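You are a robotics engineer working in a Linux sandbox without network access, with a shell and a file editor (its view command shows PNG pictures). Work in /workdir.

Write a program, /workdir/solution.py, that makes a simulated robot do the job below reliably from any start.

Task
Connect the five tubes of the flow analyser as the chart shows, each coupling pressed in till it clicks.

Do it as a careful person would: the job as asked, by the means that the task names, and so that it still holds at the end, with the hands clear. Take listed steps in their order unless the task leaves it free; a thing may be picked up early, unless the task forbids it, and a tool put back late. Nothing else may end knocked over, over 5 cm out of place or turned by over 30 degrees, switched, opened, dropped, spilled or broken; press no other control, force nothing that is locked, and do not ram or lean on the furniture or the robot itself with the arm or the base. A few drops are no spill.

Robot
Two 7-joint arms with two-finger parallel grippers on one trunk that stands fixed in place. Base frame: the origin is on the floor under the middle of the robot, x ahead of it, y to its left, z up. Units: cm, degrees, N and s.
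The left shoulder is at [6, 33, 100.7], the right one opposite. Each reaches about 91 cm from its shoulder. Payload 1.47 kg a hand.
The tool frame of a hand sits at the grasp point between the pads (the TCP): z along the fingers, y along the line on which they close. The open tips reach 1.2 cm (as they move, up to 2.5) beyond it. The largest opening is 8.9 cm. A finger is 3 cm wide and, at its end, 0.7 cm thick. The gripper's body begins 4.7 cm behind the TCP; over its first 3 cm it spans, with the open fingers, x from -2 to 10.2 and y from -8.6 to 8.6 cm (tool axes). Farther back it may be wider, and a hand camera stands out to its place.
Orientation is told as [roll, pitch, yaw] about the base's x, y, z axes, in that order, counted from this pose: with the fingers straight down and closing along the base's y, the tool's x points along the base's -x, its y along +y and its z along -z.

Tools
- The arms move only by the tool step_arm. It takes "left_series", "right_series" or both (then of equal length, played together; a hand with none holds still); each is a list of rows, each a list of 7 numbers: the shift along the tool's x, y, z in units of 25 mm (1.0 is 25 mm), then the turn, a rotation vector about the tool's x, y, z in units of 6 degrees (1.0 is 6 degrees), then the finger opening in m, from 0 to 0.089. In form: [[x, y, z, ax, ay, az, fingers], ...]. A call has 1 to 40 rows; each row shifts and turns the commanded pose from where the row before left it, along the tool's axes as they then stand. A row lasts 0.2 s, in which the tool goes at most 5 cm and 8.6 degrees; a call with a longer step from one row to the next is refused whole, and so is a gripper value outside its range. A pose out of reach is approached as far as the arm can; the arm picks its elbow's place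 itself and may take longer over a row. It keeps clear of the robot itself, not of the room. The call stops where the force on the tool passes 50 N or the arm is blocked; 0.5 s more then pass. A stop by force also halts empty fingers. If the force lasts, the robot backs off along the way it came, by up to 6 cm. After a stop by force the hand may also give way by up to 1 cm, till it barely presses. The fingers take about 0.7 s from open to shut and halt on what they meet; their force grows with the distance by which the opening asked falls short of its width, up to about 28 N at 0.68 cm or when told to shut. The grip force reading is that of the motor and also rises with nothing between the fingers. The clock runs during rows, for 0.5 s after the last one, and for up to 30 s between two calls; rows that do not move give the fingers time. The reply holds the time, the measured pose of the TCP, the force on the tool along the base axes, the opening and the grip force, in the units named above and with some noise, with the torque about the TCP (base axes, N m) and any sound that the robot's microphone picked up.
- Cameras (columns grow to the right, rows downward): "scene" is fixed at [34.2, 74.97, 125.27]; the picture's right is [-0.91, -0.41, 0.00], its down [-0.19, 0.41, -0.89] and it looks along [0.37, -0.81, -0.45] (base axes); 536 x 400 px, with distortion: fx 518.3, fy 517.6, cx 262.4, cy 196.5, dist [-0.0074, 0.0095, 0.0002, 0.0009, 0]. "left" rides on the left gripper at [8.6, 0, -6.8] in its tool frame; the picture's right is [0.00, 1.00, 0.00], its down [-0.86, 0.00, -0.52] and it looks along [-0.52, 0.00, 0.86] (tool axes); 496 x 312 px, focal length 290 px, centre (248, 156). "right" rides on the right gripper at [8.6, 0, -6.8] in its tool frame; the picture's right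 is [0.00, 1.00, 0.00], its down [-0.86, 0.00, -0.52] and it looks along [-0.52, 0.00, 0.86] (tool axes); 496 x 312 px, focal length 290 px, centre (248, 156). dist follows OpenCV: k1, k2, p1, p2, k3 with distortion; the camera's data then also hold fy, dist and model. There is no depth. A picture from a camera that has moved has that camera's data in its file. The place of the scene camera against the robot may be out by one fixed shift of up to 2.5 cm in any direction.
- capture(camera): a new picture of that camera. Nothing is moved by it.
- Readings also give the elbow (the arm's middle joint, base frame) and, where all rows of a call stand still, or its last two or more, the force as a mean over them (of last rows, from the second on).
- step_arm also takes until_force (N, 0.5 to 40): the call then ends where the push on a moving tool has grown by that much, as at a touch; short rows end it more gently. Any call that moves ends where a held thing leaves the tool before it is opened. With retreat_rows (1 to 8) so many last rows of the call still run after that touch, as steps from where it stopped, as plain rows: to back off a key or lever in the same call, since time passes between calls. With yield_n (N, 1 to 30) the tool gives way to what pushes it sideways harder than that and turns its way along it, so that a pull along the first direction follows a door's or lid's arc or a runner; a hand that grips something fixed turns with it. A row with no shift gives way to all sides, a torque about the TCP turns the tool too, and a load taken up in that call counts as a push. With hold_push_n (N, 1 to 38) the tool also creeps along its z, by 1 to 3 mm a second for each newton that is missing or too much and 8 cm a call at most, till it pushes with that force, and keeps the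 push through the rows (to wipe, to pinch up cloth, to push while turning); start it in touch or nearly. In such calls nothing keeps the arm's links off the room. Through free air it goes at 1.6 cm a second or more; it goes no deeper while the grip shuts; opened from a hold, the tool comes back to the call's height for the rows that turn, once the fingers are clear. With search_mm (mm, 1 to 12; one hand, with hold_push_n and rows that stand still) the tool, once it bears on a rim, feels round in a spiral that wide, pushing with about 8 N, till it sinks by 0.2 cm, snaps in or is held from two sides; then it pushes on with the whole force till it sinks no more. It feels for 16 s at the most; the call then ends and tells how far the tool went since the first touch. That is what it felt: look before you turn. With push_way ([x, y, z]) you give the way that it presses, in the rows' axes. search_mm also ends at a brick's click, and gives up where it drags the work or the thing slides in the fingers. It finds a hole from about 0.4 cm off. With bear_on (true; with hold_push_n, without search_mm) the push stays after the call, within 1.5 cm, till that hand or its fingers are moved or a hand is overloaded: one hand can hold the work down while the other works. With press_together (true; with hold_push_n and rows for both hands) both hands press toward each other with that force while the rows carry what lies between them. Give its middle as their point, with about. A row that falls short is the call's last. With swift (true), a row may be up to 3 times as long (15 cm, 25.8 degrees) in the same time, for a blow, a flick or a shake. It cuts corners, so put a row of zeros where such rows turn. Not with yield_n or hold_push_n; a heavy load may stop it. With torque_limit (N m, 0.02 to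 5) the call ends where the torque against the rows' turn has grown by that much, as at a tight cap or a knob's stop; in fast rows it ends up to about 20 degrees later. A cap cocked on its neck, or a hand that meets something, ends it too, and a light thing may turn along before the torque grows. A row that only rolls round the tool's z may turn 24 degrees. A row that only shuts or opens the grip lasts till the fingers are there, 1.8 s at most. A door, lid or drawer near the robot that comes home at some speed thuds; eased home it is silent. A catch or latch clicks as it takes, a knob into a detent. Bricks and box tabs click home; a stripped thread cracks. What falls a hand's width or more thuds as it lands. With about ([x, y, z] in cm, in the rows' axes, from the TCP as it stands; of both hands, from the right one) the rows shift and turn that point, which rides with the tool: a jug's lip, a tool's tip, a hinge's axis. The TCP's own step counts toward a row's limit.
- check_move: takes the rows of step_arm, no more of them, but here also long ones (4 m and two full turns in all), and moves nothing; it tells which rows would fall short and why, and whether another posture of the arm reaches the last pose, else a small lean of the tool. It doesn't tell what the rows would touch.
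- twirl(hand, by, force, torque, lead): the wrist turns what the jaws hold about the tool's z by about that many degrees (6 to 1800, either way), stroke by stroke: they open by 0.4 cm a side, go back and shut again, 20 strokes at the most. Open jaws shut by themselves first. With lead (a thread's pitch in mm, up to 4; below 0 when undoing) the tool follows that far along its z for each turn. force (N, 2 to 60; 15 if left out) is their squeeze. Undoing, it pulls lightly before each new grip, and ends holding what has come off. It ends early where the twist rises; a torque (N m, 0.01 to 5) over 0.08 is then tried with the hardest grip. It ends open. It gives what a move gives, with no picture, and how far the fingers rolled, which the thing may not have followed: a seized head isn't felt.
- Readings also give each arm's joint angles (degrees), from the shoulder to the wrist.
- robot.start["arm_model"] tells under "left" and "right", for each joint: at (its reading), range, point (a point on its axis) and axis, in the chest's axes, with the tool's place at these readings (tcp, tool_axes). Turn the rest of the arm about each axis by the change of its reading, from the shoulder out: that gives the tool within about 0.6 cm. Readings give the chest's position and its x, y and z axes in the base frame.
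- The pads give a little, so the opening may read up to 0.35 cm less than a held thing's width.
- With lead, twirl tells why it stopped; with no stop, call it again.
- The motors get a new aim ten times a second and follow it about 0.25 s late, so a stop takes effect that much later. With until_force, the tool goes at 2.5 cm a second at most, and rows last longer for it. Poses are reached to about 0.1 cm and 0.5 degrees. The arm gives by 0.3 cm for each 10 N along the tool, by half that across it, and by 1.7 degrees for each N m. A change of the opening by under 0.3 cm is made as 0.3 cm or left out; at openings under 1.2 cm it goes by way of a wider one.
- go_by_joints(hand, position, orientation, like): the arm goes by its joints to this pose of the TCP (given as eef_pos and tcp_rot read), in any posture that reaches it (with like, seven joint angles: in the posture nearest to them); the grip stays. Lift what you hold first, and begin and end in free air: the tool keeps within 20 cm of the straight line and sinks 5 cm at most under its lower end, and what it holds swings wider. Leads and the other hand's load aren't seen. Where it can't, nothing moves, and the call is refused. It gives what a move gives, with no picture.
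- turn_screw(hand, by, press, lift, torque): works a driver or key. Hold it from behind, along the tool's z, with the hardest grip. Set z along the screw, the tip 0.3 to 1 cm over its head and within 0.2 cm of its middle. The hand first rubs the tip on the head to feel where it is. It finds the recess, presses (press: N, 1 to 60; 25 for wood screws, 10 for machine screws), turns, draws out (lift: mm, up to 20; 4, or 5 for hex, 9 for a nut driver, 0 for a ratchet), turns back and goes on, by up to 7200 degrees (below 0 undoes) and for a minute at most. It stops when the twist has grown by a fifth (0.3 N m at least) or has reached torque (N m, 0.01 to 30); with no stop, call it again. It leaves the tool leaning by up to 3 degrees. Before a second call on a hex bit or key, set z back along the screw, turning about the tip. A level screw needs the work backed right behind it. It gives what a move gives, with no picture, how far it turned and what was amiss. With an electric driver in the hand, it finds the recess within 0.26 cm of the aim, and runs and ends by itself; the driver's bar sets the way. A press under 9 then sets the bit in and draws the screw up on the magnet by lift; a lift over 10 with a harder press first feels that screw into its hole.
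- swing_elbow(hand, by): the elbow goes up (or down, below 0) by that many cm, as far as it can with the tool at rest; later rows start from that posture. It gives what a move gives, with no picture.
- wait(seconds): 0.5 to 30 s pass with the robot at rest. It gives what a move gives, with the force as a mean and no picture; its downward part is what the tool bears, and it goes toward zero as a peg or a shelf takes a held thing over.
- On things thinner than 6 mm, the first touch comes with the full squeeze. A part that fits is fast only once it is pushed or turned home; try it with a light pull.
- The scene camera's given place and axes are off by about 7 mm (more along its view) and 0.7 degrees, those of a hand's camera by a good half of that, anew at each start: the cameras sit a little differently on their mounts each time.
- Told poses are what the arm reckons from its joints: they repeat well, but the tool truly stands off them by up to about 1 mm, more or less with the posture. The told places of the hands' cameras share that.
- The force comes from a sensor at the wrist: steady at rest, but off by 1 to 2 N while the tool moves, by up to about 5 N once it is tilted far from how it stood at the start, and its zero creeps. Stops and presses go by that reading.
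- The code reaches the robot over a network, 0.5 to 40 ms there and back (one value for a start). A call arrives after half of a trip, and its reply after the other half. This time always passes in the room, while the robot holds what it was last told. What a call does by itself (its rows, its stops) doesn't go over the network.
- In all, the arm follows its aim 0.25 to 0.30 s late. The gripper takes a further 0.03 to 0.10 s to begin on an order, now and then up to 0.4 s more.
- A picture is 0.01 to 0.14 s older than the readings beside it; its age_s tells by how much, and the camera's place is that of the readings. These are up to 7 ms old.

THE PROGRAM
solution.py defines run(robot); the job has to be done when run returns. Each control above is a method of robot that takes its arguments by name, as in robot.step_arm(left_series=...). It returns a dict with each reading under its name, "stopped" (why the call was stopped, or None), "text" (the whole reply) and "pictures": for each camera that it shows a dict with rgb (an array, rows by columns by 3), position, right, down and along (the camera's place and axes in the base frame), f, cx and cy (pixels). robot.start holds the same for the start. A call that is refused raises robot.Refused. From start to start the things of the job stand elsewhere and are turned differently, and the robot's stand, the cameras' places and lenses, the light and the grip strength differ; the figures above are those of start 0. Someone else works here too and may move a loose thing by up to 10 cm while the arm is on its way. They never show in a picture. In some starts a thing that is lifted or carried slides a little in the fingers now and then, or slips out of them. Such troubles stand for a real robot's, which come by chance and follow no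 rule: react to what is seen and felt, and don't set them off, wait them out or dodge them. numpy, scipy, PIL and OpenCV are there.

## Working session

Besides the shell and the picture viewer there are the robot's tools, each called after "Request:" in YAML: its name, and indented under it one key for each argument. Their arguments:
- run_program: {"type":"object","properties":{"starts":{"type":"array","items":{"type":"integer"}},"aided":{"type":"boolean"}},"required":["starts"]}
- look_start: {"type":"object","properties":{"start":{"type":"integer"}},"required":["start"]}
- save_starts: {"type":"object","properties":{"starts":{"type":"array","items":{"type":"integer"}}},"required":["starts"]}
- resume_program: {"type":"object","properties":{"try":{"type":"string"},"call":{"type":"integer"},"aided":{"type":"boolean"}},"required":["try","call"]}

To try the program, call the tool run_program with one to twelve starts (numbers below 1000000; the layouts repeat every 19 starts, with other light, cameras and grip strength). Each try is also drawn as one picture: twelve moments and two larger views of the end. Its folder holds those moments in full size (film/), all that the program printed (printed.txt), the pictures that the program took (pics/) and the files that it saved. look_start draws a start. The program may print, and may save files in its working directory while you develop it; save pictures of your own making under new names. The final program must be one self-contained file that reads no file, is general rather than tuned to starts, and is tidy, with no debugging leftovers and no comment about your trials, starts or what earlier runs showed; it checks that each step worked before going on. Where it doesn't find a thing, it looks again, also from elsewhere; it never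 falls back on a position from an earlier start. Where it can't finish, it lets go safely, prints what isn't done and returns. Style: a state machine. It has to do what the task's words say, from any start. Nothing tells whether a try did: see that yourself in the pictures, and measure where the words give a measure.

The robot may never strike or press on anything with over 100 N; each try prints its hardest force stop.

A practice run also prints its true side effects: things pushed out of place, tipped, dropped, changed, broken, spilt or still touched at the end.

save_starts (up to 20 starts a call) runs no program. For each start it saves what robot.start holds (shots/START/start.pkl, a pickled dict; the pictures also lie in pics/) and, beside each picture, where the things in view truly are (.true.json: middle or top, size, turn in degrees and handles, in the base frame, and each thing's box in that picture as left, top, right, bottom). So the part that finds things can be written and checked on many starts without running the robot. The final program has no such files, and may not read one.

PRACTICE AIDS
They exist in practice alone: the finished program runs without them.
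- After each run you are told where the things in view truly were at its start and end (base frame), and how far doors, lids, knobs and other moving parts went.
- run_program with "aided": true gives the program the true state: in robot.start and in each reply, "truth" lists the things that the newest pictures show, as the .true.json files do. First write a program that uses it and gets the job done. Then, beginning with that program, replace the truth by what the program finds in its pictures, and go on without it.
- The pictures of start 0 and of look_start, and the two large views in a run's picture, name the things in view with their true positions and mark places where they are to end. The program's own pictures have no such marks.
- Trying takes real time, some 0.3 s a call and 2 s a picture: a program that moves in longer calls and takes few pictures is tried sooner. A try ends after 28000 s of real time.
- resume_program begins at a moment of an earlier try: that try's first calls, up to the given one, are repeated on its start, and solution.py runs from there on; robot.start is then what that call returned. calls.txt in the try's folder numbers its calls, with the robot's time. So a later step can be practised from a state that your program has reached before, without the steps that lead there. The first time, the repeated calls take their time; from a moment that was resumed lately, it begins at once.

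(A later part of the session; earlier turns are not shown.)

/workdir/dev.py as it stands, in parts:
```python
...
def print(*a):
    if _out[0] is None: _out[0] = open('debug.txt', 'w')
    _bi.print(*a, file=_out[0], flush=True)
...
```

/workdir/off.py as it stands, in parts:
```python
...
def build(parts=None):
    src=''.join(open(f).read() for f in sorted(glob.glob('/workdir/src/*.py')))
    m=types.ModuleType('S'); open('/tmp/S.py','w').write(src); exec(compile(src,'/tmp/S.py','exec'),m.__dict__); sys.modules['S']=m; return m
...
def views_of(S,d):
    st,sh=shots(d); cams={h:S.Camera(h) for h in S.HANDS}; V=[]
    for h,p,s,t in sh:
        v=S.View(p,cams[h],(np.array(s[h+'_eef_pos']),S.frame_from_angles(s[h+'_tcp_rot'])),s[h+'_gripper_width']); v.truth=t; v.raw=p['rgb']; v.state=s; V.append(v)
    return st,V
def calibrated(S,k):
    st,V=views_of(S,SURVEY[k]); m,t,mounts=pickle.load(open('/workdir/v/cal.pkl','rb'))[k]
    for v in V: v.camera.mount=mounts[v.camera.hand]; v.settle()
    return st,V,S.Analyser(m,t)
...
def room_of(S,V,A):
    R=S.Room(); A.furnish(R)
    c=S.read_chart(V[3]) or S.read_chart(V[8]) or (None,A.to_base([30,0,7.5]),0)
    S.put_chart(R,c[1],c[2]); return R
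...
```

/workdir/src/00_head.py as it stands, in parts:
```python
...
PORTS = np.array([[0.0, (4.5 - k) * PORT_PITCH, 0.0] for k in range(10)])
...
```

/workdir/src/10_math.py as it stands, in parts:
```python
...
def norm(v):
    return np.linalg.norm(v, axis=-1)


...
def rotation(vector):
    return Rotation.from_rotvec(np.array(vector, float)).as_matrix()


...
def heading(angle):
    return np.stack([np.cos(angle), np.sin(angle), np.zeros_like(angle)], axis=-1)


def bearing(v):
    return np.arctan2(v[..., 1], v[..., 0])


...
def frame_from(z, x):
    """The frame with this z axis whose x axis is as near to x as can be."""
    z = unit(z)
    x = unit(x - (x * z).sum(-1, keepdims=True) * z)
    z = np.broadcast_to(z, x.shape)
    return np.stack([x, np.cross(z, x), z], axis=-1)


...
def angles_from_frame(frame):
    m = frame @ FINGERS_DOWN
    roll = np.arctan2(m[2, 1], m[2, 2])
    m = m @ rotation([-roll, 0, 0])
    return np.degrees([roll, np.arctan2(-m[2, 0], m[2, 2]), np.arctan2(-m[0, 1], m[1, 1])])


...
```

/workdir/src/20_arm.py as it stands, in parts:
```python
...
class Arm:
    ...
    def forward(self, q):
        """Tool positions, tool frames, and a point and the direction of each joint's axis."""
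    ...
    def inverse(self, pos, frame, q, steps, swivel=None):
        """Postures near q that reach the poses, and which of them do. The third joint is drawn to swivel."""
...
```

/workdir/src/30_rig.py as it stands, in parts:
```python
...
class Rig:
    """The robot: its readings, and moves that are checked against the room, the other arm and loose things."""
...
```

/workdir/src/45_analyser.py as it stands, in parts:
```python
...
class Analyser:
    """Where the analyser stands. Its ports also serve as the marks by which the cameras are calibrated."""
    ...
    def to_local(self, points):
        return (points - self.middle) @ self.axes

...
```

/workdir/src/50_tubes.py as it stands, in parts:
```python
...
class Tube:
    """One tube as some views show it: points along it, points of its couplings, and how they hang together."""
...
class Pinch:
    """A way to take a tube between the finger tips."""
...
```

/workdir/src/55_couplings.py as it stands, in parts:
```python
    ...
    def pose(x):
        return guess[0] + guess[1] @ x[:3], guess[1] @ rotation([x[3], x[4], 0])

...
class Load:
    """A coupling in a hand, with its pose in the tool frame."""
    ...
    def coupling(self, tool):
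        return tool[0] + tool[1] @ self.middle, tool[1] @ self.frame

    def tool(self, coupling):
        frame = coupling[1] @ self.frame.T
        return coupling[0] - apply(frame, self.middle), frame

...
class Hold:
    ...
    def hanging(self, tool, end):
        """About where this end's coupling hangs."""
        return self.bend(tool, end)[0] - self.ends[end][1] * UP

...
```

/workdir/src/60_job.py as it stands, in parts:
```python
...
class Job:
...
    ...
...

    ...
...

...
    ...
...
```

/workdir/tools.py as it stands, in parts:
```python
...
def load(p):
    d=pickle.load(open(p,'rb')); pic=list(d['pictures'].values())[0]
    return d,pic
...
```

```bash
        near = self.tube.points[self.tube.apart[self.index] < 2]
        pixels, _ = view.project(near + shifts[:, None, None] * self.pose[1][:, 1])
        score = view.sample(view.ridges(self.tube.colour)[1], pixels).mean(axis=1) - 0.1 * np.abs(shifts)
        return shifts[score.argmax()] * self.pose[1][:, 1] if score.max() > 0.4 else None


'''+s[b:]
s=s.replace('''        found += [Pinch(tube, index, pos[k], frames[k], depths[deepest[k]] < 0.5, cost[k], min(from_end[index], 15), behind)
''','''        found += [Pinch(tube, index, point, (pos[k], frames[k]), cost[k], from_end[index], behind)
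''')
open('/workdir/src/50_tubes.py','w').write(s)
E
cat > src/60_job.py <<'E'


# ---------------------------------------------------------------- the job

class Job:
    """The state machine. Each state is a method that does one step, checks it, and gives the next state."""

    # Eyes and targets on the analyser's left side, measured from the middle of its ports.
    SURVEY = [((2, 10, 39), (5, 18, -5)), ((14, 20, 34), (9, 22, -5)),
              ((8, 36, 34), (7, 25, -5)), ((-7, 27, 35), (1, 23, -5))]
    CLOSE_LOOK = (2, 4, 27), (0, 3, 0)
    CHART_LOOK = (5, 5, 33), (26, 3, 1)
    STAND_OFF, HOVER, GUARD = 13.0, 4.0, 7.0
    MOST_SETBACKS = 16

    def __init__(self, robot):
        self.rig = Rig(robot)
        self.random = self.rig.random
        self.analyser = self.chart = self.hold = self.load = None
        self.seated, self.tubes, self.bad_spots = {}, {}, []
        self.views, self.coupling, self.rounds = [], None, 0
        self.setbacks = 0

    def run(self):
        state = self.find_analyser
        while state:
            try:
                state = state()
            except Setback as setback:
                print(f"Setback: {setback}.")
                self.setbacks += 1
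                state = self.recover

    # ---- what is known

    def port(self, number):
        return self.analyser.to_base(PORTS[number])

    def open_ports(self, colour):
        return [number for number in self.chart[colour] if number not in self.seated]

    def next_port(self, colour, hand):
        """The open port of this colour that is nearest to the hand's side."""
        return max(self.open_ports(colour), key=lambda number: SIDE[hand] * PORTS[number, 1])

    def spigot_level(self, number):
        return self.port(number) + (TIP_OFFSET + SPIGOT_OFFSET - SEATED_DEPTH) * UP

    def note_seated(self, number, colour):
        self.seated[number] = colour
        top = TIP_OFFSET + BODY_HALF - SEATED_DEPTH
        self.rig.room.put(f"port {number}", (-0.7, -0.7, 0), (0.7, 0.7, top), self.port(number))

    def note_loose_things(self):
        """Tells the rig of the plugged tubes' loops and of the tube that hangs from a hand."""
        balls = [np.zeros((0, 4))]
        balls += [np.insert(tube.points[::4], 3, 0.5, axis=1) for c, tube in self.tubes.items() if not self.open_ports(c)]
        if self.hold:
            tool = self.rig.pose(self.hold.hand)
            pinch = self.hold.pinch(tool)
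            for end in range(len(self.hold.ends)):
                known = end == 0 and self.coupling is not None
                bottom = self.coupling[0] if known else self.hold.hanging(tool, end)
                balls.append(string_of_balls(self.hold.bend(tool, end)[0], bottom, 2.5 if known else 4.0))
            if self.hold.anchor is not None:
                balls.append(string_of_balls(pinch, self.hold.anchor, 2.0))
        self.rig.loose = np.vstack(balls)

    def look(self, hand, eye, target, scatter=3.0):
        """A view by this hand from a place on its own side of the analyser, or None."""
        eye, target = self.analyser.to_base(np.array([eye, target]) * [1, SIDE[hand], 1])
        self.rig.fingers(hand, 0)
        view = self.rig.look_from(hand, eye, target, scatter)
        if view is None:
            self.rig.park(OTHER[hand])
            view = self.rig.look_from(hand, eye, target, 2 * scatter)
        return view

    # ---- states: looking

    def find_analyser(self):
        rig = self.rig
        rig.room.put("table", (45, -100, 0), (200, 100, 88))
        rig.fingers("left", 0)
        for y in (10, 0, 20, -8, 28):
            view = rig.look_from("left", np.array([63.0, y, 119]), np.array([67.0, y - 10, 78]))
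            self.analyser = view and find_analyser(view)
            if self.analyser:
                self.analyser.furnish(rig.room)
                put_chart(rig.room, self.analyser.to_base((23, 0, 7.5)), self.analyser.turn)
                self.views = [view]
                return self.calibrate
        print("Not done: the analyser can't be found, so no tube is connected.")
        return None

    def calibrate(self):
        for hand in HANDS[::-1]:
            self.views += filter(None, [self.look(hand, *self.CLOSE_LOOK), self.look(hand, *self.SURVEY[0])])
        self.analyser.calibrate(self.views)
        self.analyser.furnish(self.rig.room)
        return self.read_chart

    def read_chart(self):
        readings = []
        for attempt in range(8):
            view = self.look(HANDS[attempt % 2], *self.CHART_LOOK, scatter=2.0 + attempt)
            readings += filter(None, [view and read_chart(view)])
            if len(readings) > 1 and readings[-1][0] == readings[-2][0]:
                self.chart, middle, turn = readings[-1]
                put_chart(self.rig.room, middle, turn)
                return self.survey
        print("Not done: the chart can't be read, so no tube is connected.")
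        return None

    def survey(self):
        """Looks over the whole table: traces the tubes, and sees whether the plugged couplings are still in."""
        views = [view for hand in HANDS for place in self.SURVEY if (view := self.look(hand, *place))]
        if self.views:
            self.analyser.calibrate(self.views + views)
            self.analyser.furnish(self.rig.room)
            self.views = []
        for number, colour in list(self.seated.items()):
            if not shows_coupling(views, colour, self.port(number) + 2.2 * UP):
                del self.seated[number], self.rig.room.boxes[f"port {number}"]
        if len(self.seated) == len(PORTS):
            return self.finish
        level = self.analyser.middle[2]
        self.tubes = {c: Tube(views, c, self.rig.room, level + TABLE_LEVEL + 0.1, level + 13) for c in COLOURS}
        self.note_loose_things()
        return self.pinch

    # ---- states: picking a tube up

    def burden(self, tube):
        """A cost for doing this tube now: high if others are in its way, low if it is in theirs."""
        cost = -20 * (len(self.open_ports(tube.colour)) == 1)
        for other in self.tubes.values():
            if other is not tube and self.open_ports(other.colour):
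                cost += 4 * min(2, len(other.covers(tube)))
                cost += 12 * any(other.passes(self.port(number)) for number in self.open_ports(tube.colour))
        u, v, w = self.analyser.to_local(tube.points).T
        return cost - 6 * min(1, np.mean((u > -3) & (np.abs(v) < 21)) * 4)

    def free_ends(self, tube):
        seated = [self.spigot_level(number) for number in self.seated]
        return [body for body in tube.bodies if all(norm(body.mean(axis=0) - place) > 2 for place in seated)]

    def pinch_options(self, tube):
        """The pinches on this tube that an arm can make: cost, hand, posture at the stand-off, pinch."""
        rig = self.rig
        clutter = np.vstack([other.balls() for other in self.tubes.values() if other is not tube])
        found = pinches(tube, self.free_ends(tube), clutter, rig.room)[:500]
        if not found:
            return []
        poses = tuple(np.array(part) for part in zip(*(pinch.pose for pinch in found)))
        costs = np.array([p.cost + 3 * sum(norm(p.point - spot) < 1.5 for spot in self.bad_spots) for p in found])
        options = []
        for hand in HANDS:
            arm = rig.arms[hand]
            q, index = arm.postures(*poses)
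            if not len(q):
                continue
            back, made = arm.follow(q, backed(pick(poses, index), self.STAND_OFF), 2)
            gap = np.minimum(rig.link_gap(hand, q), rig.room_gaps(hand, back[:, -1], Pinch.OPENING).min(axis=1))
            cost = costs[index] + 4 * np.maximum(arm.strain(q), arm.strain(back[:, -1])) + np.maximum(0, 4 - gap)
            cost += max(self.seatings(OTHER[hand], number)[2].min(initial=20) for number in self.open_ports(tube.colour))
            best = [i for i in np.argsort(cost) if made[i] and gap[i] > 2][:4]
            options += [(cost[i], hand, back[i, -1], found[index[i]]) for i in best]
        return options

    def pinch(self):
        """Takes the next tube between the finger tips of one hand."""
        rig, options = self.rig, []
        tubes = [(self.burden(t), t) for c, t in self.tubes.items() if self.open_ports(c) and len(t.points) > 10]
        for burden, tube in sorted(tubes, key=lambda pair: pair[0]):
            if not options or burden + 3 < min(option[0] for option in options):
                options += [(burden + cost, *rest) for cost, *rest in self.pinch_options(tube)]
        for _, hand, posture, pinch in sorted(options, key=lambda option: option[0])[:6]:
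            rig.park(OTHER[hand])
            rig.fingers(hand, Pinch.OPENING)
            if rig.travel(hand, posture):
                break
        else:
            raise Setback("no loose tube is seen where a hand can take it")
        self.bad_spots.append(pinch.point)
        try:
            self.close_on(hand, pinch)
        except Setback:
            rig.fingers(hand, Pinch.OPENING)
            rig.withdraw(hand, 8)
            raise
        colour, near = pinch.tube.colour, min(pinch.from_end, TUBE_LENGTH - 5)
        ends = [(pinch.near_side, near), (-pinch.near_side, TUBE_LENGTH - near)]
        plugged = [self.spigot_level(number) for number in self.chart[colour] if number in self.seated]
        if plugged:
            self.hold = Hold(hand, colour, pinch.in_tool, ends[:1], plugged[0], ends[1][1] - 4)
        else:
            self.hold = Hold(hand, colour, pinch.in_tool, sorted(ends, key=lambda end: -end[1]), None, None)
        self.far_end = pinch.tube.farthest(pinch.index)
        return self.hoist

    def close_on(self, hand, pinch):
        rig, colour = self.rig, pinch.tube.colour
        if not rig.glide({hand: backed(pinch.pose, 6)}):
            raise Setback(f"the {hand} hand doesn't get over the {colour} tube")
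        offset = pinch.offset(rig.look(hand))
        if offset is None:
            raise Setback(f"the {colour} tube is no longer where it was seen")
        pose = pinch.pose[0] + offset, pinch.pose[1]
        if not rig.glide({hand: backed(pose, 1.0)}, step=0.6, until_force=4):
            raise Setback(f"the {hand} hand met something over the {colour} tube")
        if not rig.glide({hand: backed(pose, -0.35 * pinch.shallow)}, step=0.15, until_force=2.5):
            rig.glide({hand: backed(rig.pose(hand), 0.05)})
        rig.fingers(hand, 0)
        if not 0.15 < rig.width(hand) < 0.5:
            raise Setback(f"the {hand} hand closed on nothing, or on more than the {colour} tube")

    def holding_poses(self, points):
        """Poses of the holding hand, rolled and leaning at random, that put the pinch at these points; and their rolls."""
        hand, count = self.hold.hand, len(points)
        arm, (_, frame) = self.rig.arms[hand], self.rig.pose(hand)
        lean = self.random.uniform(0, 0.9, (count, 1)) * unit((points - arm.shoulder) * [1, 1, 0])
        fingers = unit(lean + self.random.normal(0, 0.15, (count, 3)) - UP)
        wrist = self.random.uniform(arm.low[6], arm.high[6], count) - self.rig.joints(hand)[0, 6]
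        rolls = wrist * np.sign(arm.axis[6] @ arm.frame[:, 2])
        frames = tipping(frame[:, 2], fingers) @ frame @ about(UP, rolls)
        return (points - apply(frames, self.hold.point), frames), rolls

    def move_hold(self, goal, roll):
        hand = self.hold.hand
        arrived = self.rig.glide({hand: goal}, {hand: roll}, until_force=self.GUARD)
        self.check_hold()
        if not arrived:
            raise Setback(f"the {self.hold.colour} tube, or the arm that holds it, was held back")

    def check_hold(self):
        if self.rig.width(self.hold.hand) < 0.12:
            raise Setback(f"the {self.hold.colour} tube slipped out of the fingers")

    def hoist(self):
        """Peels the tube off the table and brings it, hanging, in front of its ports."""
        rig, hold = self.rig, self.hold
        rig.glide({hold.hand: backed(rig.pose(hold.hand), 4)}, until_force=self.GUARD)
        self.check_hold()
        start, far = self.analyser.to_local(np.array([hold.pinch(rig.pose(hold.hand)), self.far_end]))
        height = hold.ends[0][1] + 7
        peak = 0.5 * (start + far) if hold.anchor is None else start
        goal = PORTS[self.next_port(hold.colour, OTHER[hold.hand]), 1] + 3 * SIDE[hold.hand]
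        for u, v in ((peak[0], peak[1]), (-6, peak[1]), (-6, goal)):
            ideal = self.analyser.to_base((u, v, height))
            if norm(ideal - hold.pinch(rig.pose(hold.hand))) < 5:
                continue
            shifts = self.random.normal(0, 1, (600, 3)) * self.random.uniform(0, 12, (600, 1)) * [1, 1, 0.5]
            poses, rolls = self.holding_poses(ideal + shifts)
            way, cost = rig.glides(hold.hand, poses, rolls, count=10)
            cost += 0.3 * norm(shifts) + np.maximum(0, -shifts[:, 2]) + 0.5 * np.abs(rolls) + 0.5 * np.abs(way[:, -1, 6])
            cost[hold.slack(poses) < 0] = np.inf
            if cost.min() == np.inf:
                raise Setback(f"the {hold.hand} hand can't lift the {hold.colour} tube")
            self.move_hold(pick(poses, cost.argmin()), rolls[cost.argmin()])
        self.coupling, self.rounds = None, 0
        return self.inspect

    # ---- states: taking a hanging coupling

    def inspect(self):
        """The free hand looks at the coupling that is to be plugged next."""
        rig, hold, hand = self.rig, self.hold, OTHER[self.hold.hand]
        self.note_loose_things()
        rig.fingers(hand, 0)
        fresh = self.coupling is None
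        guess = hold.hanging(rig.pose(hold.hand), 0) if fresh else self.coupling[0]
        self.views = []
        for attempt in range(6):
            target = guess + (attempt > 3) * 6 * UP
            self.views += filter(None, [rig.look_round(hand, target, 27 if fresh else 22, self.views)])
            if attempt < 2 or len(self.views) < 2:
                continue
            found = find_couplings(self.views, hold.colour, guess - [10, 10, 8], guess + [10, 10, 12])
            found = [c for c in found if all(norm(c[0] - self.spigot_level(number)) > 2 for number in self.seated)]
            if found:
                self.coupling = min(found, key=lambda c: norm(c[0] - guess))
                return self.present
        raise Setback(f"no {hold.colour} coupling is seen hanging from the {hold.hand} hand")

    def seat_cost(self, hand, q):
        """A cost for each posture in which the hand seats a coupling and lets it go; infinite without room for that."""
        gap, link_gap = self.rig.room_gaps(hand, q, 2.3).min(axis=1), self.rig.link_gap(hand, q)
        cost = 4 * self.rig.arms[hand].strain(q) + 4 * np.maximum(0, 0.5 - gap) + np.maximum(0, 4 - link_gap)
        return np.where((gap > 0.1) & (link_gap > 1.5), cost, np.inf)

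    def seatings(self, hand, number):
        """The slants of the fingers and the ways of the spigot with which the hand can serve this port, and their costs."""
        slants, ways = (part.ravel() for part in np.meshgrid(np.linspace(0.25, 1.05, 9), np.linspace(-1.2, 1.2, 13)))
        q, index = self.rig.arms[hand].postures(*grip_pose(upright(self.port(number), -SEATED_DEPTH, ways), slants))
        cost = np.full(len(ways), np.inf)
        if len(q):
            np.minimum.at(cost, index, self.seat_cost(hand, q))
        cost += 4 * (slants - 0.7) ** 2 + ways ** 2
        best = [i for i in np.argsort(cost) if cost[i] < min(np.inf, cost.min() + 4)]
        return slants[best], ways[best], cost[best]

    def takes(self, couplings, holder):
        """For each hanging coupling and posture of the holding arm, a way for the other hand to take and plug it.

        Gives the costs, and for each the index of its coupling, the posture at the stand-off, the slant and the skew.
        """
        rig, hand = self.rig, OTHER[self.hold.hand]
        arm, number, count = rig.arms[hand], self.next_port(self.hold.colour, hand), len(holder)
        seatings = self.seatings(hand, number)
        if not len(seatings[0]):
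            raise Setback(f"the {hand} hand has no room at port {number + 1}")
        slants, ways, costs = (part[choice] for choice in [self.random.integers(len(seatings[0]), size=count)] for part in seatings)
        skews = np.clip(self.random.normal(0, 0.12, count), -0.25, 0.25)
        grips = grip_pose(couplings, slants, skews)
        q, index = arm.postures(*grips)
        if not len(q):
            return np.array([np.inf]), [0], q, slants, skews
        back, out = arm.follow(q, backed(pick(grips, index), self.STAND_OFF), 2)
        forth, over = arm.follow(q, grip_pose(upright(self.port(number), self.HOVER, ways[index]), slants[index]), 4)
        way = np.concatenate([q[:, None], back, forth], axis=1)
        room = rig.room_gaps(hand, way.reshape(-1, 7), 3.5).min(axis=1).reshape(len(q), -1)
        centres, radii = rig.balls(self.hold.hand, holder)
        apart = np.min([gap_between(rig.balls(hand, way[:, k], 3.5), (centres[index], radii)) for k in range(3)], axis=0)
        cost = costs[index] + 4 * arm.strain(way).max(axis=1) + 3 * np.abs(skews[index]) + np.abs(way[:, -1] - q).max(axis=1)
        cost += np.maximum(0, 4 - room[:, :3].min(axis=1)) + np.maximum(0, 4 - apart)
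        cost[~(out & over & (room.min(axis=1) > 1.6) & (apart > 1.2))] = np.inf
        return cost, index, back[:, -1], slants[index], skews[index]

    def exposure(self, places):
        """A cost for taking a coupling at these places: low in front of its port and well above the analyser."""
        u, v, w = self.analyser.to_local(places).T
        aim = PORTS[self.next_port(self.hold.colour, OTHER[self.hold.hand]), 1]
        return 0.15 * np.abs(u + 5) + 0.5 * np.maximum(0, u + 1) + 0.08 * np.abs(v - aim) + 1.5 * np.maximum(0, 6 - w)

    def present(self):
        """Leaves the coupling as it hangs if the free hand can take it well, and else turns and moves it."""
        rig, hold, hand = self.rig, self.hold, OTHER[self.hold.hand]
        self.check_hold()
        self.rounds += 1
        tool, count = rig.pose(hold.hand), 80
        copies = np.tile(self.coupling[0], (count, 1)), np.tile(self.coupling[1], (count, 1, 1))
        cost, _, postures, slants, skews = self.takes(copies, rig.joints(hold.hand, count))
        stay = cost.min() + self.exposure(self.coupling[0])
        self.grips = [(postures[i], slants[i], skews[i]) for i in np.argsort(cost)[:5] if cost[i] < np.inf]
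        if stay < 4 + 3 * self.rounds:
            return self.take
        if self.rounds > 5:
            raise Setback(f"the {hold.colour} coupling doesn't hang so that it can be taken")
        rig.park(hand)
        aim = PORTS[self.next_port(hold.colour, hand), 1]
        places = self.analyser.to_base(self.random.uniform((-12, aim - 14, 5), (1, aim + 14, 16), (4000, 3)))
        poses, rolls = self.holding_poses(places)
        hung = hold.swung(self.coupling, tool, poses)
        poses, hung = (poses[0] + places - hung[0], poses[1]), (places, hung[1])
        fingers = grip_pose(hung, np.array(0.7))[1][:, :, 2]
        fit = np.flatnonzero((hold.slack(poses) > 0) & (np.abs(bearing(fingers) - 0.3 * SIDE[hold.hand]) < 1.3))[:700]
        poses, rolls, hung = pick(poses, fit), rolls[fit], pick(hung, fit)
        move = np.inf
        if len(fit):
            way, costs = rig.glides(hold.hand, poses, rolls, count=10)
            costs += self.exposure(hung[0]) + 0.2 * np.abs(rolls) + norm(poses[1][:, 2, [0]] - tool[1][2, 0])
            best = np.argsort(costs)[:200]
            cost, index, *_ = self.takes(pick(hung, best), way[best, -1])
            cost = cost + costs[best[index]]
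            move, choice = cost.min(), best[index[cost.argmin()]]
        if stay < move + 2:
            return self.take
        if move == np.inf:
            raise Setback(f"the {hold.colour} coupling can't be brought where it can be taken")
        self.move_hold(pick(poses, choice), rolls[choice])
        self.coupling = pick(hung, choice)
        return self.inspect

    def take(self):
        """The free hand takes the hanging coupling by its top end."""
        rig, hold, hand = self.rig, self.hold, OTHER[self.hold.hand]
        self.note_loose_things()
        rig.fingers(hand, 3.5)
        grip = next((grip for posture, *grip in self.grips if rig.travel(hand, posture)), None)
        if grip is None:
            raise Setback(f"the {hand} hand has no way to the {hold.colour} coupling")
        for distance in (5.0, 0.0):
            view = rig.look(hand)
            self.views.append(view)
            coupling, shares = fit_body(self.views, hold.colour, self.coupling, [0.7, 0.7, 0.7, 0.2, 0.2])
            if shares[-1] < 0.4 or pin_evidence(view, hold.colour, coupling) < -0.5:
                return self.try_again
            self.coupling = oriented(self.views, hold.colour, coupling)
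            if not rig.glide({hand: backed(grip_pose(self.coupling, *grip), distance)}, step=1.0, until_force=5):
                return self.try_again
        rig.fingers(hand, 0)
        if not 1.3 < rig.width(hand) < 1.65:
            return self.try_again
        self.load = Load(hand, hold.colour, self.next_port(hold.colour, hand), rig.pose(hand), self.coupling)
        if self.load.measure(rig.look(hand)) < 0.3:
            self.load = None
            return self.try_again
        hold.tether = norm(hold.pinch(rig.pose(hold.hand)) - self.coupling[0]) - 3.5
        hold.ends.pop(0)
        self.coupling = None
        if not hold.ends:
            self.release_hold()
        return self.carry

    def try_again(self):
        hand = OTHER[self.hold.hand]
        self.rig.fingers(hand, 3.5)
        self.rig.withdraw(hand, 10)
        return self.inspect

    def release_hold(self):
        hand, self.hold = self.hold.hand, None
        self.rig.fingers(hand, 2.5)
        self.rig.withdraw(hand, 8)
        self.note_loose_things()
        self.rig.park(hand)

    # ---- states: plugging

    def escort(self, way, seat):
        """A move of the holding hand that keeps the tube slack while the other arm goes this way and on to the seat."""
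        rig, hold, hand, count = self.rig, self.hold, self.load.hand, 900
        hold.anchor = self.spigot_level(self.load.port)
        rise = self.random.uniform(0.4, 1.3, (count, 1))
        ways = np.cos(rise) * heading(self.random.uniform(-np.pi, np.pi, count)) + np.sin(rise) * UP
        poses, rolls = self.holding_poses(hold.anchor + ways * hold.tether * self.random.uniform(0.8, 1, (count, 1)))
        mine, cost = rig.glides(hold.hand, poses, rolls, len(way), alone=False)
        fit = np.flatnonzero(cost < np.inf)
        if not len(fit):
            return None
        poses, rolls, mine, cost = pick(poses, fit), rolls[fit], mine[fit], cost[fit]
        pairs = [*zip(way, mine.swapaxes(0, 1)), (seat, mine[:, -1])]
        apart = np.min([gap_between(rig.balls(hold.hand, a), rig.balls(hand, b[None], 2.5)) for b, a in pairs], axis=0)
        end = hold.hanging(poses, 0)
        u, _, w = self.analyser.to_local(end).T
        crowding = gap_between((end[:, None], np.array([2.0])), rig.balls(hand, way[-1:], 2.5))
        cost += 1.5 * np.maximum(0, 4 - apart) + np.maximum(0, 3 - crowding) + 0.6 * np.abs(rolls)
        cost += np.maximum(0, 6 - w) + 0.3 * np.maximum(0, u + 1) + np.maximum(0, 6 - norm((end - hold.anchor)[:, :2]))
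        cost[apart < 1.2] = np.inf
        return (cost.min(), pick(poses, cost.argmin()), rolls[cost.argmin()]) if cost.min() < np.inf else None

    def carry(self):
        """Brings the coupling upright over its port, while the other hand, if it still holds the tube, gives way."""
        rig, load, hand = self.rig, self.load, self.load.hand
        ways = np.linspace(-1.2, 1.2, 25)
        above, seats = (load.tool(upright(self.port(load.port), h, ways)) for h in (self.HOVER, -SEATED_DEPTH))
        way, cost = rig.glides(hand, above, alone=not self.hold)
        down, made = rig.arms[hand].follow(way[:, -1], seats, 1)
        cost = np.where(made, cost + self.seat_cost(hand, down[:, 0]) + ways ** 2, np.inf)
        if cost.min() == np.inf:
            raise Setback(f"the {hand} hand has no way to port {load.port + 1}")
        goals, rolls = {hand: pick(above, cost.argmin())}, {}
        if self.hold:
            best = [i for i in np.argsort(cost)[:7:3] if cost[i] < np.inf]
            plans = [(cost[i] + plan[0], i, *plan[1:]) for i in best if (plan := self.escort(way[i], down[i, 0]))]
            if not plans:
                self.release_hold()
                return self.carry
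            _, i, goal, rolls[self.hold.hand] = min(plans, key=lambda plan: plan[0])
            goals = {hand: pick(above, i), self.hold.hand: goal}
        arrived = rig.glide(goals, rolls, until_force=self.GUARD + 2)
        self.check_load()
        if not arrived:
            raise Setback(f"the {load.colour} coupling was held back on its way")
        return self.plug

    def check_load(self):
        if self.rig.width(self.load.hand) < 1.2:
            raise Setback(f"the {self.load.colour} coupling slipped out of the fingers")

    def plug(self):
        """Sets the pin on the port, feels it in, and presses till it clicks."""
        rig, load, hand = self.rig, self.load, self.load.hand
        for push in (25, 30, 34):
            view = rig.look(hand)
            load.measure(view)
            port = self.port(load.port) + self.analyser.offset(view)
            way = bearing(load.coupling(view.tool)[1][None, :, 0])
            near, seat = (pick(load.tool(upright(port, height, way)), 0) for height in (0.9, -SEATED_DEPTH))
            if rig.glide({hand: near}, step=0.6, until_force=5):
                rig.glide({hand: seat}, step=0.3, until_force=3)
                clicked = rig.heard("snap")
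                rig.still_rows(hand, 5, hold_push_n=push, search_mm=5, push_way=(-UP @ rig.pose(hand)[1]).tolist())
                if clicked or rig.heard("snap"):
                    return self.let_go
            self.check_load()
            pos, frame = rig.pose(hand)
            rig.glide({hand: (pos + 3 * UP, frame)}, step=0.3, until_force=self.GUARD)
        raise Setback(f"the {load.colour} coupling doesn't click into port {load.port + 1}")

    def let_go(self):
        rig, hand = self.rig, self.load.hand
        self.note_seated(self.load.port, self.load.colour)
        self.load = None
        rig.fingers(hand, 2.3)
        rig.glide({hand: backed(rig.pose(hand), 4)}, step=0.8, until_force=self.GUARD)
        rig.withdraw(hand, 9)
        self.rounds = 0
        return self.inspect if self.hold else self.survey

    # ---- states: ending, well or badly

    def lay_down(self, hand, colour):
        """Lays what the hand holds on the table in front of the analyser, lets go, and draws back."""
        rig, count = self.rig, 600
        pos, frame = rig.pose(hand)
        places = self.analyser.to_base(self.random.uniform((-10, -40, 0), (-6, 40, 6), (count, 3)))
        lean = self.random.uniform(0, 0.9, (count, 1)) * unit((places - rig.arms[hand].shoulder) * [1, 1, 0])
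        frames = tipping(frame[:, 2], unit(lean - UP)) @ frame
        _, cost = rig.glides(hand, (places, frames))
        cost += 0.3 * np.abs(norm((places - pos)[:, :2]) - 0.7 * (pos[2] - places[:, 2])) + places[:, 2]
        for number in set(self.chart[colour]) & set(self.seated):
            cost[norm(places - self.port(number)) > 17] = np.inf
        if cost.min() < np.inf:
            rig.glide({hand: pick((places, frames), cost.argmin())}, until_force=self.GUARD)
        rig.fingers(hand, 3.5)
        rig.withdraw(hand, 10)

    def recover(self):
        """Puts down whatever is held, and takes stock afresh."""
        rig, held = self.rig, [thing for thing in (self.load, self.hold) if thing]
        self.load = self.hold = self.coupling = None
        self.views = []
        gripped = [thing for thing in held if rig.width(thing.hand) > 0.12]
        for thing in held:
            if thing in gripped[-1:]:
                self.lay_down(thing.hand, thing.colour)
            else:
                rig.fingers(thing.hand, 3.5)
                rig.withdraw(thing.hand, 8)
        if self.setbacks > self.MOST_SETBACKS + 2:
            return None
        return self.finish if self.setbacks > self.MOST_SETBACKS else self.survey if self.chart else self.find_analyser

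    def finish(self):
        undone = [c for c in COLOURS if not self.chart or self.open_ports(c)]
        print(f"Not done: tubes not fully connected: {', '.join(undone)}." if undone else "All five tubes are connected.")
        for hand in HANDS:
            self.rig.park(hand)
        return None


def run(robot):
    Job(robot).run()
E
python3 - <<'E'
def sub(f,a,b):
    f='/workdir/src/'+f; s=open(f).read(); assert s.count(a)==1,(f,a,s.count(a)); open(f,'w').write(s.replace(a,b))
sub('50_tubes.py','''    def covers(self, other):
        """The places at which this tube lies on the other one."""
        mine = np.vstack([self.points, self.body_points])
        theirs = np.vstack([other.points, other.body_points])
''','''    def balls(self):
        return np.vstack([np.insert(self.points, 3, TUBE_RADIUS, axis=1), np.insert(self.body_points, 3, 0.6, axis=1)])

    def farthest(self, index):
        """The point that lies farthest along the tube from this one."""
        return self.points[np.argmax(np.where(np.isfinite(self.along[index]), self.along[index], self.apart[index]))]

    def passes(self, port):
        """Whether the tube lies on this port or close by it."""
        return (segment_distance(self.balls()[:, :3], port, port + 3 * UP) < 1.6).any()

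    def covers(self, other):
        """The places at which this tube lies on the other one."""
        mine, theirs = self.balls()[:, :3], other.balls()[:, :3]
''')
sub('45_analyser.py','''    def calibrate(self, views):''','''    def offset(self, view):
        """How far off their known places the view shows the ports."""
        seen, pixels = self.sightings(view, 0.7)
        if len(seen) < 2:
            return np.zeros(3)
        return np.median(view.on_level(pixels, self.middle[2]) - self.to_base(PORTS[seen]), axis=0)

    def calibrate(self, views):''')
sub('55_couplings.py','''def grip_pose(''','''def shows_coupling(views, colour, place):
    """Whether two or more of the views show something of this colour and as thick as a coupling at this place."""
    depths = [-v.sample(v.edges(colour), pixels) * distance / v.focal * v.shows(pixels)
              for v in views for pixels, distance in [v.project(place[None])]]
    return np.sum(np.array(depths) > 0.35) >= 2


def grip_pose(''')
E
cat > dev.py <<'E'


# ======== DEV ========
import pickle as _pk, time as _time, sys as _sys, os as _os, traceback as _tb, builtins as _bi, copy as _copy, io as _io
np.set_printoptions(precision=2, suppress=True, linewidth=200)
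_out = [None]
def print(*a):
    if _out[0] is None: _out[0] = open('debug.txt', 'w')
    _bi.print(*a, file=_out[0], flush=True)
class _Log:
    def __init__(self, robot, n=0):
        self.r = robot; self.start = robot.start; self.Refused = robot.Refused; self.n = n; self.t0 = _time.time()
        self.f = open('log.pkl', 'wb'); _pk.dump(('start', {}, robot.start), self.f); self.t = robot.start.get('t', 0); self.truth = None
    def __getattr__(self, name):
        fn = getattr(self.r, name)
        def call(**kw):
            self.n += 1
            try:
                rep = fn(**kw)
            except self.Refused as e:
                _pk.dump((name, kw, 'REFUSED ' + str(e)), self.f); self.f.flush()
                print('   [%d] %s REFUSED %s' % (self.n, name, str(e)[:100])); raise
            _pk.dump((name, kw, rep), self.f); self.f.flush()
            self.t = rep.get('t', self.t); self.truth = rep.get('truth', self.truth)
            if name == 'go_by_joints':
                d = np.array(rep[kw['hand'] + '_joint angles']) - kw['like']
                if np.abs(d).max() > 12: print('   [%d] posture off' % self.n, d.round())
            if rep.get('stopped') or rep.get('heard') or 'out of reach' in rep.get('text', ''):
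                print('   [%d] t%.0f %s stopped=%s heard=%s %s' % (self.n, self.t, name, str(rep.get('stopped'))[11:90], rep.get('heard'), 'OUT OF REACH' if 'out of reach' in rep.get('text', '') else ''), rep.get('right the tool went', ''), *[l for l in rep.get('text', '').split('\n') if 'first touch' in l])
            return rep
        return call
class _P(_pk.Pickler):
    def persistent_id(self, o):
        if isinstance(o, _Log): return 'robot'
        if isinstance(o, type) and globals().get(o.__name__) is o: return 'cls:' + o.__name__
        if isinstance(o, View): return ('view', o.n)
class _U(_pk.Unpickler):
    def persistent_load(self, p):
        if p == 'robot': return self.robot
        if isinstance(p, tuple): return p
        return globals()[p[4:]]
_look = Rig.look
def _look2(self, hand):
    v = _look(self, hand); v.n = self.robot.n; v.truth = self.robot.truth; return v
Rig.look = _look2
def _true(job, c):
    T = [t for t in (job.rig.robot.truth or []) if t['name'] == job_colour(job) + ' coupling']
    if not T: return ''
    t = min(T, key=lambda t: norm(np.array(t['centre']) - c[0]))
    mid = np.array(t['centre']) - 0.3 * c[1][:, 0] - 0.62 * c[1][:, 2]
    return 'err %s tilt %.0f/%s yaw %.0f/%s' % ((c[0] - mid) @ c[1], np.degrees(np.arccos(-c[1][2, 2])), t.get('tilt'), np.degrees(bearing(c[1][:, 1])) % 180, t.get('yaw'))
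def job_colour(job): return (job.load or job.hold).colour
_fit = fit_body
def fit_body(views, colour, guess, spread):
    c, s = _fit(views, colour, guess, spread)
    if spread[0] < 1: print('     fit', s, 'moved', (c[0] - guess[0]) @ guess[1], np.degrees(turn_between(guess[1], c[1]) @ guess[1]).round(), 'pin', np.array([pin_evidence(v, colour, c) for v in views]))
    return c, s
_close = Job.close_on
def _close2(self, hand, p):
    print('     pinch', p.tube.colour, hand, 'at', self.analyser.to_local(p.point), 'cost %.1f from_end %.1f side %d tilt %.0f' % (p.cost, p.from_end, p.near_side, np.degrees(np.arccos(-p.pose[1][2, 2]))), p.in_tool)
    try: _close(self, hand, p)
    finally: print('     closed w', self.rig.width(hand), 'off', (self.rig.pose(hand)[0] - p.pose[0]) @ p.pose[1])
Job.close_on = _close2
def _run(self, state=None):
    state = state or self.find_analyser; log = self.rig.robot; f = open('states.pkl', 'wb'); t0 = _time.time()
    while state:
        b = _io.BytesIO(); _P(b).dump(self); _pk.dump((log.n, state.__name__, b.getvalue()), f); f.flush()
        print('== %s [%d] t%.0f real%.0f' % (state.__name__, log.n, log.t, _time.time() - t0))
        name = state.__name__
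        if name == _STOP or log.t > _TMAX: break
        try:
            state = state()
            if name == 'inspect':
                tool = self.rig.pose(self.hold.hand); c = self.coupling
                print('     at', self.analyser.to_local(c[0]), 'pin', c[1][:, 2], 'spigot', c[1][:, 0], 'vs hang', c[0] - self.hold.hanging(tool, 0), 'len %.1f' % self.hold.ends[0][1], _true(self, c), 'pin', np.array([pin_evidence(v, self.hold.colour, c) for v in self.views]))
            if name in ('take', 'plug') and self.load:
                print('     port', self.load.port + 1, self.load.hand, 'in hand', self.load.middle, 'slant %.0f' % np.degrees(np.arctan2(-self.load.frame[0, 2], self.load.frame[2, 2])), 'w', self.rig.width(self.load.hand), 'at', self.analyser.to_local(self.load.coupling(self.rig.pose(self.load.hand))[0]) - PORTS[self.load.port])
            if name == 'survey': print('     seated', sorted(k + 1 for k in self.seated), {c: (len(t.points), len(t.bodies)) for c, t in self.tubes.items()})
        except Setback as setback:
            print('SETBACK', setback); _bi.print('t%.0f' % log.t, setback); self.setbacks += 1; state = self.recover
            if self.setbacks > _SETBACKS: break
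    _bi.print('seated', len(self.seated), 'setbacks', self.setbacks, 't', round(log.t))
def run(robot):
    try:
        if _RESUME:
            import base64, zlib
            n, name, blob = _pk.loads(zlib.decompress(base64.b64decode(_RESUME))); log = _Log(robot, n)
            u = _U(_io.BytesIO(blob)); u.robot = log; job = u.load(); job.views = []
            if 'left_eef_pos' in robot.start: job.rig.state = robot.start
            _run(job, getattr(job, name))
        else: _run(Job(_Log(robot)))
    except Exception:
        print(_tb.format_exc()); _bi.print(_tb.format_exc()[-600:])
E
cat > mk.py <<'E'
"""python3 mk.py [final] [stop=NAME] [tmax=S] [setbacks=N] [resume=RUN:CALL]"""
import sys,glob,pickle,zlib,base64
o=dict(a.split('=') for a in sys.argv[1:] if '=' in a)
src=''.join(open(f).read() for f in sorted(glob.glob('/workdir/src/*.py')))
if 'final' not in sys.argv:
    res=''
    if 'resume' in o:
        d,n=o['resume'].split(':'); f=open(sorted(glob.glob('/workdir/runs/%s*'%d))[0]+'/states.pkl','rb'); L=[]
        while True:
            try: L.append(pickle.load(f))
            except EOFError: break
        e=[x for x in L if x[0]==int(n)][int(o.get('k',0))]; print('resume at',e[:2]); res=base64.b64encode(zlib.compress(pickle.dumps(e))).decode()
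    src+=open('/workdir/dev.py').read()+'_STOP, _TMAX, _SETBACKS = %r, %s, %s\n_RESUME = %r\n'%(o.get('stop'),o.get('tmax',4000),o.get('setbacks',99),res)
compile(src,'s','exec'); open('/workdir/solution.py','w').write(src); print(len(src.splitlines()),'lines')
E
python3 mk.py tmax=330 setbacks=1; python3 -m pyflakes solution.py 2>/dev/null | head
```

```text
1808 lines
```

```bash
cd /workdir; cat > fake.py <<'E'
"""kinematic dry run of the planners: python3 fake.py layouts..."""
from off import *
import time,traceback
S=build(); np.set_printoptions(suppress=True,linewidth=200,precision=1)
class Fake:
    class Refused(Exception): pass
    def __init__(s,st):
        s.start=dict(st); s.st=dict(st); s.t=0; s.arms=S.Rig(s).arms; s.q={h:np.radians(st[h+'_joint angles']) for h in S.HANDS}; s.shut={h:0 for h in S.HANDS}; s.mingap=99
    def reply(s,**k):
        for h in S.HANDS:
            p,f,_,_=s.arms[h].forward(s.q[h][None]); s.st[h+'_eef_pos']=p[0].tolist(); s.st[h+'_tcp_rot']=S.angles_from_frame(f[0]).tolist(); s.st[h+'_joint angles']=np.degrees(s.q[h]).tolist()
        return {**s.st,'stopped':None,'text':'','heard':None,'t':s.t,**k}
    def go_by_joints(s,hand,like,**k): s.q[hand]=np.radians(like); s.t+=2.3; return s.reply()
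    def step_arm(s,**k):
        text=''; dt=0
        for h in S.HANDS:
            rows=k.get(h+'_series')
            if not rows: continue
            p,f,_,_=s.arms[h].forward(s.q[h][None]); d=0.5
            for r in rows:
                assert S.norm(np.array(r[:3]))<=2 and S.norm(np.array(r[3:6]))<=1.43,r
                p=p+f[0]@r[:3]*2.5; f=f@S.rotation(np.radians(6)*np.array(r[3:6])); d+=max(0.2,S.norm(np.array(r[:3])) if 'until_force' in k else 0)
                q,ok=s.arms[h].inverse(p,f,s.q[h][None],5); s.q[h]=q[0]
                if not ok[0]: text='out of reach'; print('   OUT OF REACH',h); break
            s.st[h+'_gripper_width']=max(r[6]*100,s.shut[h]) if r[6]==0 else r[6]*100; dt=max(dt,d)
        s.t+=dt
        return s.reply(text=text,heard='snap' if 'search_mm' in k else None)
class Dummy:
    def __init__(s,rig,h): s.tool=rig.pose(h); s.eye=s.tool[0]+s.tool[1]@S.CAMERA_AT
S.Rig.look=lambda s,h:Dummy(s,h)
S.Pinch.offset=lambda s,v:np.zeros(3); S.Load.measure=lambda s,v:1; S.Analyser.offset=lambda s,v:np.zeros(3)
S.fit_body=lambda v,c,g,s:(g,[1]); S.pin_evidence=lambda *a:1; S.oriented=lambda v,c,k:k
def trial(k,seed=0,verbose=1):
    st,V,A=calibrated(S,k); r=Fake(st); job=S.Job(r); rig=job.rig; job.analyser=A; rig.room.boxes.update(room_of(S,V,A).boxes); rnd=np.random.default_rng(seed)
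    job.chart=dict(red=(0,3),yellow=(1,4),blue=(2,5),green=(6,7),orange=(8,9)); W=[V[i] for i in (0,1,4,5,6,9,10,11)]
    T={c:S.Tube(W,c,rig.room,73.1,87) for c in S.COLOURS}; E=S.Tube(W[:2],'red',rig.room,99,99.1) if 0 else None
    def survey():
        if len(job.seated)==10: return job.finish
        n=[job.look(h,*p) for h in S.HANDS for p in job.SURVEY]
        if not job.seated and verbose: print('  eyes',[None if v is None else A.to_local(v.eye).round().astype(int).tolist() for v in n])
        job.tubes={c:t for c,t in T.items() if job.open_ports(c)}; job.note_loose_things(); return job.pinch
    job.survey=survey
    def find(views,colour,lo,hi):
        if job.coupling is not None: return [job.coupling]
        dip=rnd.uniform(0.0,0.95); h=S.heading(np.array(rnd.uniform(-3.2,3.2))); a=h*np.cos(dip)-S.UP*np.sin(dip)
        return [(job.hold.hanging(rig.pose(job.hold.hand),0),S.frame_from(a,S.UP))]
    S.find_couplings=find
    state=survey; o=[]
    while state:
        name=state.__name__; t=time.time()
        for h in S.HANDS: r.shut[h]=0.3 if name=='pinch' or job.hold and job.hold.hand==h else 1.5
        try: state=state()
        except S.Setback as e:
            o.append('\n     SETBACK(%s) %s\n   '%(name,e)); job.setbacks+=1; c=(job.load or job.hold); state=job.recover
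            if c is None: break
            for n in job.chart[c.colour]: job.note_seated(n,c.colour)
        if name=='pinch' and job.hold: o.append('\n   %s %s %.0f:'%(job.hold.colour,job.hold.hand,job.hold.ends[-1][1]))
        if name=='present': o.append('P%.0f'%(time.time()-t))
        if name=='take' and job.load: o.append('take%s s%.0f'%((A.to_local(job.load.coupling(rig.pose(job.load.hand))[0])-S.PORTS[job.load.port]).round().astype(int).tolist(),np.degrees(np.arctan2(-job.load.frame[0,2],job.load.frame[2,2]))))
        if name=='carry' and job.load: o.append('way%.0f%s'%(np.degrees(S.bearing(rig.pose(job.load.hand)[1][:,2])),'e' if job.hold else ''))
    print(k,' '.join(o),'\n   t',round(r.t))
if __name__=='__main__':
    for k in sys.argv[1:]:
        t=time.time(); trial(int(k)); print('   real',round(time.time()-t))
E
export OMP_NUM_THREADS=1; timeout 500 python3 fake.py 0
```

```text
  eyes [[2, 10, 39], [14, 20, 34], [8, 36, 34], [-7, 27, 35], [2, -10, 39], [14, -20, 34], [8, -36, 34], [-7, -27, 35]]Traceback (most recent call last):
  File "/workdir/fake.py", line 64, in <module>
    t=time.time(); trial(int(k)); print('   real',round(time.time()-t))
                   ~~~~~^^^^^^^^
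  File "/workdir/fake.py", line 52, in trial
    try: state=state()
               ~~~~~^^
  File "/tmp/S.py", line 1345, in pinch
    options += [(burden + cost, *rest) for cost, *rest in self.pinch_options(tube)]
                                                          ~~~~~~~~~~~~~~~~~~^^^^^^
  File "/tmp/S.py", line 1319, in pinch_options
    clutter = np.vstack([other.balls() for other in self.tubes.values() if other is not tube])
    return _nx.concatenate(arrs, 0, dtype=dtype, casting=casting)
           ~~~~~~~~~~~~~~~^^^^^^^^^^^^^^^^^^^^^^^^^^^^^^^^^^^^^^^
ValueError: need at least one array to concatenate
```

```bash
cd /workdir; python3 - <<'E'
s=open('fake.py').read()
s=s.replace("job.tubes={c:t for c,t in T.items() if job.open_ports(c)};","job.tubes={c:t if job.open_ports(c) else S.Tube(W[:2],c,rig.room,108,109) for c,t in T.items()};")
open('fake.py','w').write(s)
E
export OMP_NUM_THREADS=1; (timeout 550 python3 fake.py 0 1 3 > /tmp/f1.txt 2>&1 &  timeout 550 python3 fake.py 7 6 11 > /tmp/f2.txt 2>&1; wait); cat /tmp/f1.txt /tmp/f2.txt
```

```text
  eyes [[2, 10, 39], [14, 20, 34], [8, 36, 34], [-7, 27, 35], [2, -10, 39], [14, -20, 34], [8, -36, 34], [-7, -27, 35]]
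All five tubes are connected.
0 
   yellow left 8: P1 P0 take[-5, -5, 9] s20 way-11e P1 P0 take[-8, -7, 9] s26 way17 
   red right 5: P1 P0 take[-8, 0, 15] s37 way-17e P1 P0 take[-6, 5, 5] s32 way-0 
   green right 5: P1 P0 take[-4, 8, 14] s37 way-57e P1 P0 take[-3, 6, 9] s37 way-0 
   blue left 10: P2 P0 take[-4, 3, 11] s26 way52e P1 P0 take[0, -14, 7] s43 way0 
   orange right 7: P0 take[-9, -3, 6] s43 way-6e P1 P0 take[-4, 9, 9] s37 way-17 
   t 960
   real 60
  eyes [[2, 10, 39], [14, 20, 34], [8, 36, 34], [-7, 27, 35], [2, -10, 39], [14, -20, 34], [8, -36, 34], [-7, -27, 35]]
Traceback (most recent call last):
  File "/workdir/fake.py", line 64, in <module>
    t=time.time(); trial(int(k)); print('   real',round(time.time()-t))
                   ~~~~~^^^^^^^^
  File "/workdir/fake.py", line 52, in trial
    try: state=state()
               ~~~~~^^
  File "/workdir/fake.py", line 41, in survey
    job.tubes={c:t if job.open_ports(c) else S.Tube(W[:2],c,rig.room,108,109) for c,t in T.items()}; job.note_loose_things(); return job.pinch
                                             ~~~~~~^^^^^^^^^^^^^^^^^^^^^^^^^^
  File "/tmp/S.py", line 837, in __init__
    points, radii, score = triangulate(views, colour, room, low, high)
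                           ~~~~~~~~~~~^^^^^^^^^^^^^^^^^^^^^^^^^^^^^^^^
  File "/tmp/S.py", line 813, in triangulate
    best = score.argmax(axis=1)
ValueError: attempt to get argmax of an empty sequence
  eyes [[2, 10, 39], [14, 20, 34], [8, 36, 34], [-7, 27, 35], [2, -10, 39], [14, -20, 34], [8, -36, 34], [-7, -27, 35]]
7 
   red left 6: P1 P0 take[-4, 3, 9] s32 way-11e 
     SETBACK(present) the red coupling can't be brought where it can be taken
    P1 
   blue left 6: P1 P0 take[-3, 3, 15] s43 way0e P0 take[-1, 1, 6] s14 way57 
   green right 6: P1 P0 take[-4, -7, 15] s26 way-69e P1 P0 take[-6, 4, 9] s43 way-17 
   orange right 7: P1 P0 take[-3, 3, 12] s54 way-17e P1 P0 take[-4, 0, 10] s49 way-29 
     SETBACK(pinch) no loose tube is seen where a hand can take it
    
   t 748
   real 47
  eyes [[2, 10, 39], [14, 20, 34], [8, 36, 34], [-7, 27, 35], [2, -10, 39], [14, -20, 34], [8, -36, 34], [-7, -27, 35]]
6 
   orange right 7: P1 take[-8, -6, 6] s32 way-40e 
     SETBACK(present) the orange coupling can't be brought where it can be taken
    P1 
   yellow left 6: P1 P0 take[-5, 1, 13] s43 way17e P0 take[-2, -3, 9] s37 way46 
   blue left 8: P1 P0 take[-5, -5, 15] s20 way-0e P1 P0 take[-10, -4, 6] s43 way34 
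   red left 6: P1 P0 take[-3, 0, 15] s32 way17e P1 P0 take[-3, -4, 12] s37 way0 
     SETBACK(pinch) no loose tube is seen where a hand can take it
    
   t 715
   real 43
  eyes [[2, 10, 39], [14, 20, 34], [8, 36, 34], [-7, 27, 35], [2, -10, 39], [14, -20, 34], [8, -36, 34], [-7, -27, 35]]
All five tubes are connected.
11 
   red left 6: P1 P0 take[-5, 3, 15] s32 way0e P1 P0 take[-2, -6, 15] s14 
     SETBACK(carry) the right hand has no way to port 1
    way87 
   green right 6: P2 P0 take[-2, 1, 10] s43 way-29e P1 P0 take[-3, -2, 14] s43 way-17 
   blue left 8: P1 P0 take[-4, 4, 13] s26 way-6e P1 P0 take[-2, -5, 9] s37 way23 
   yellow left 7: P1 P0 take[-7, 0, 6] s32 way0e P1 P0 take[-5, -10, 9] s37 way-6 
   orange right 10: P1 P0 take[-4, -1, 11] s49 way-23e 
     SETBACK(present) the orange coupling can't be brought where it can be taken
    P1 
   t 927
   real 60
```

```bash
cd /workdir
sed -i 's/S.Tube(W\[:2\],c,rig.room,108,109)/S.Tube(W[:2],c,rig.room,102,102.5)/' fake.py; python3 mk.py tmax=420 setbacks=1
```

```text
1808 lines
```

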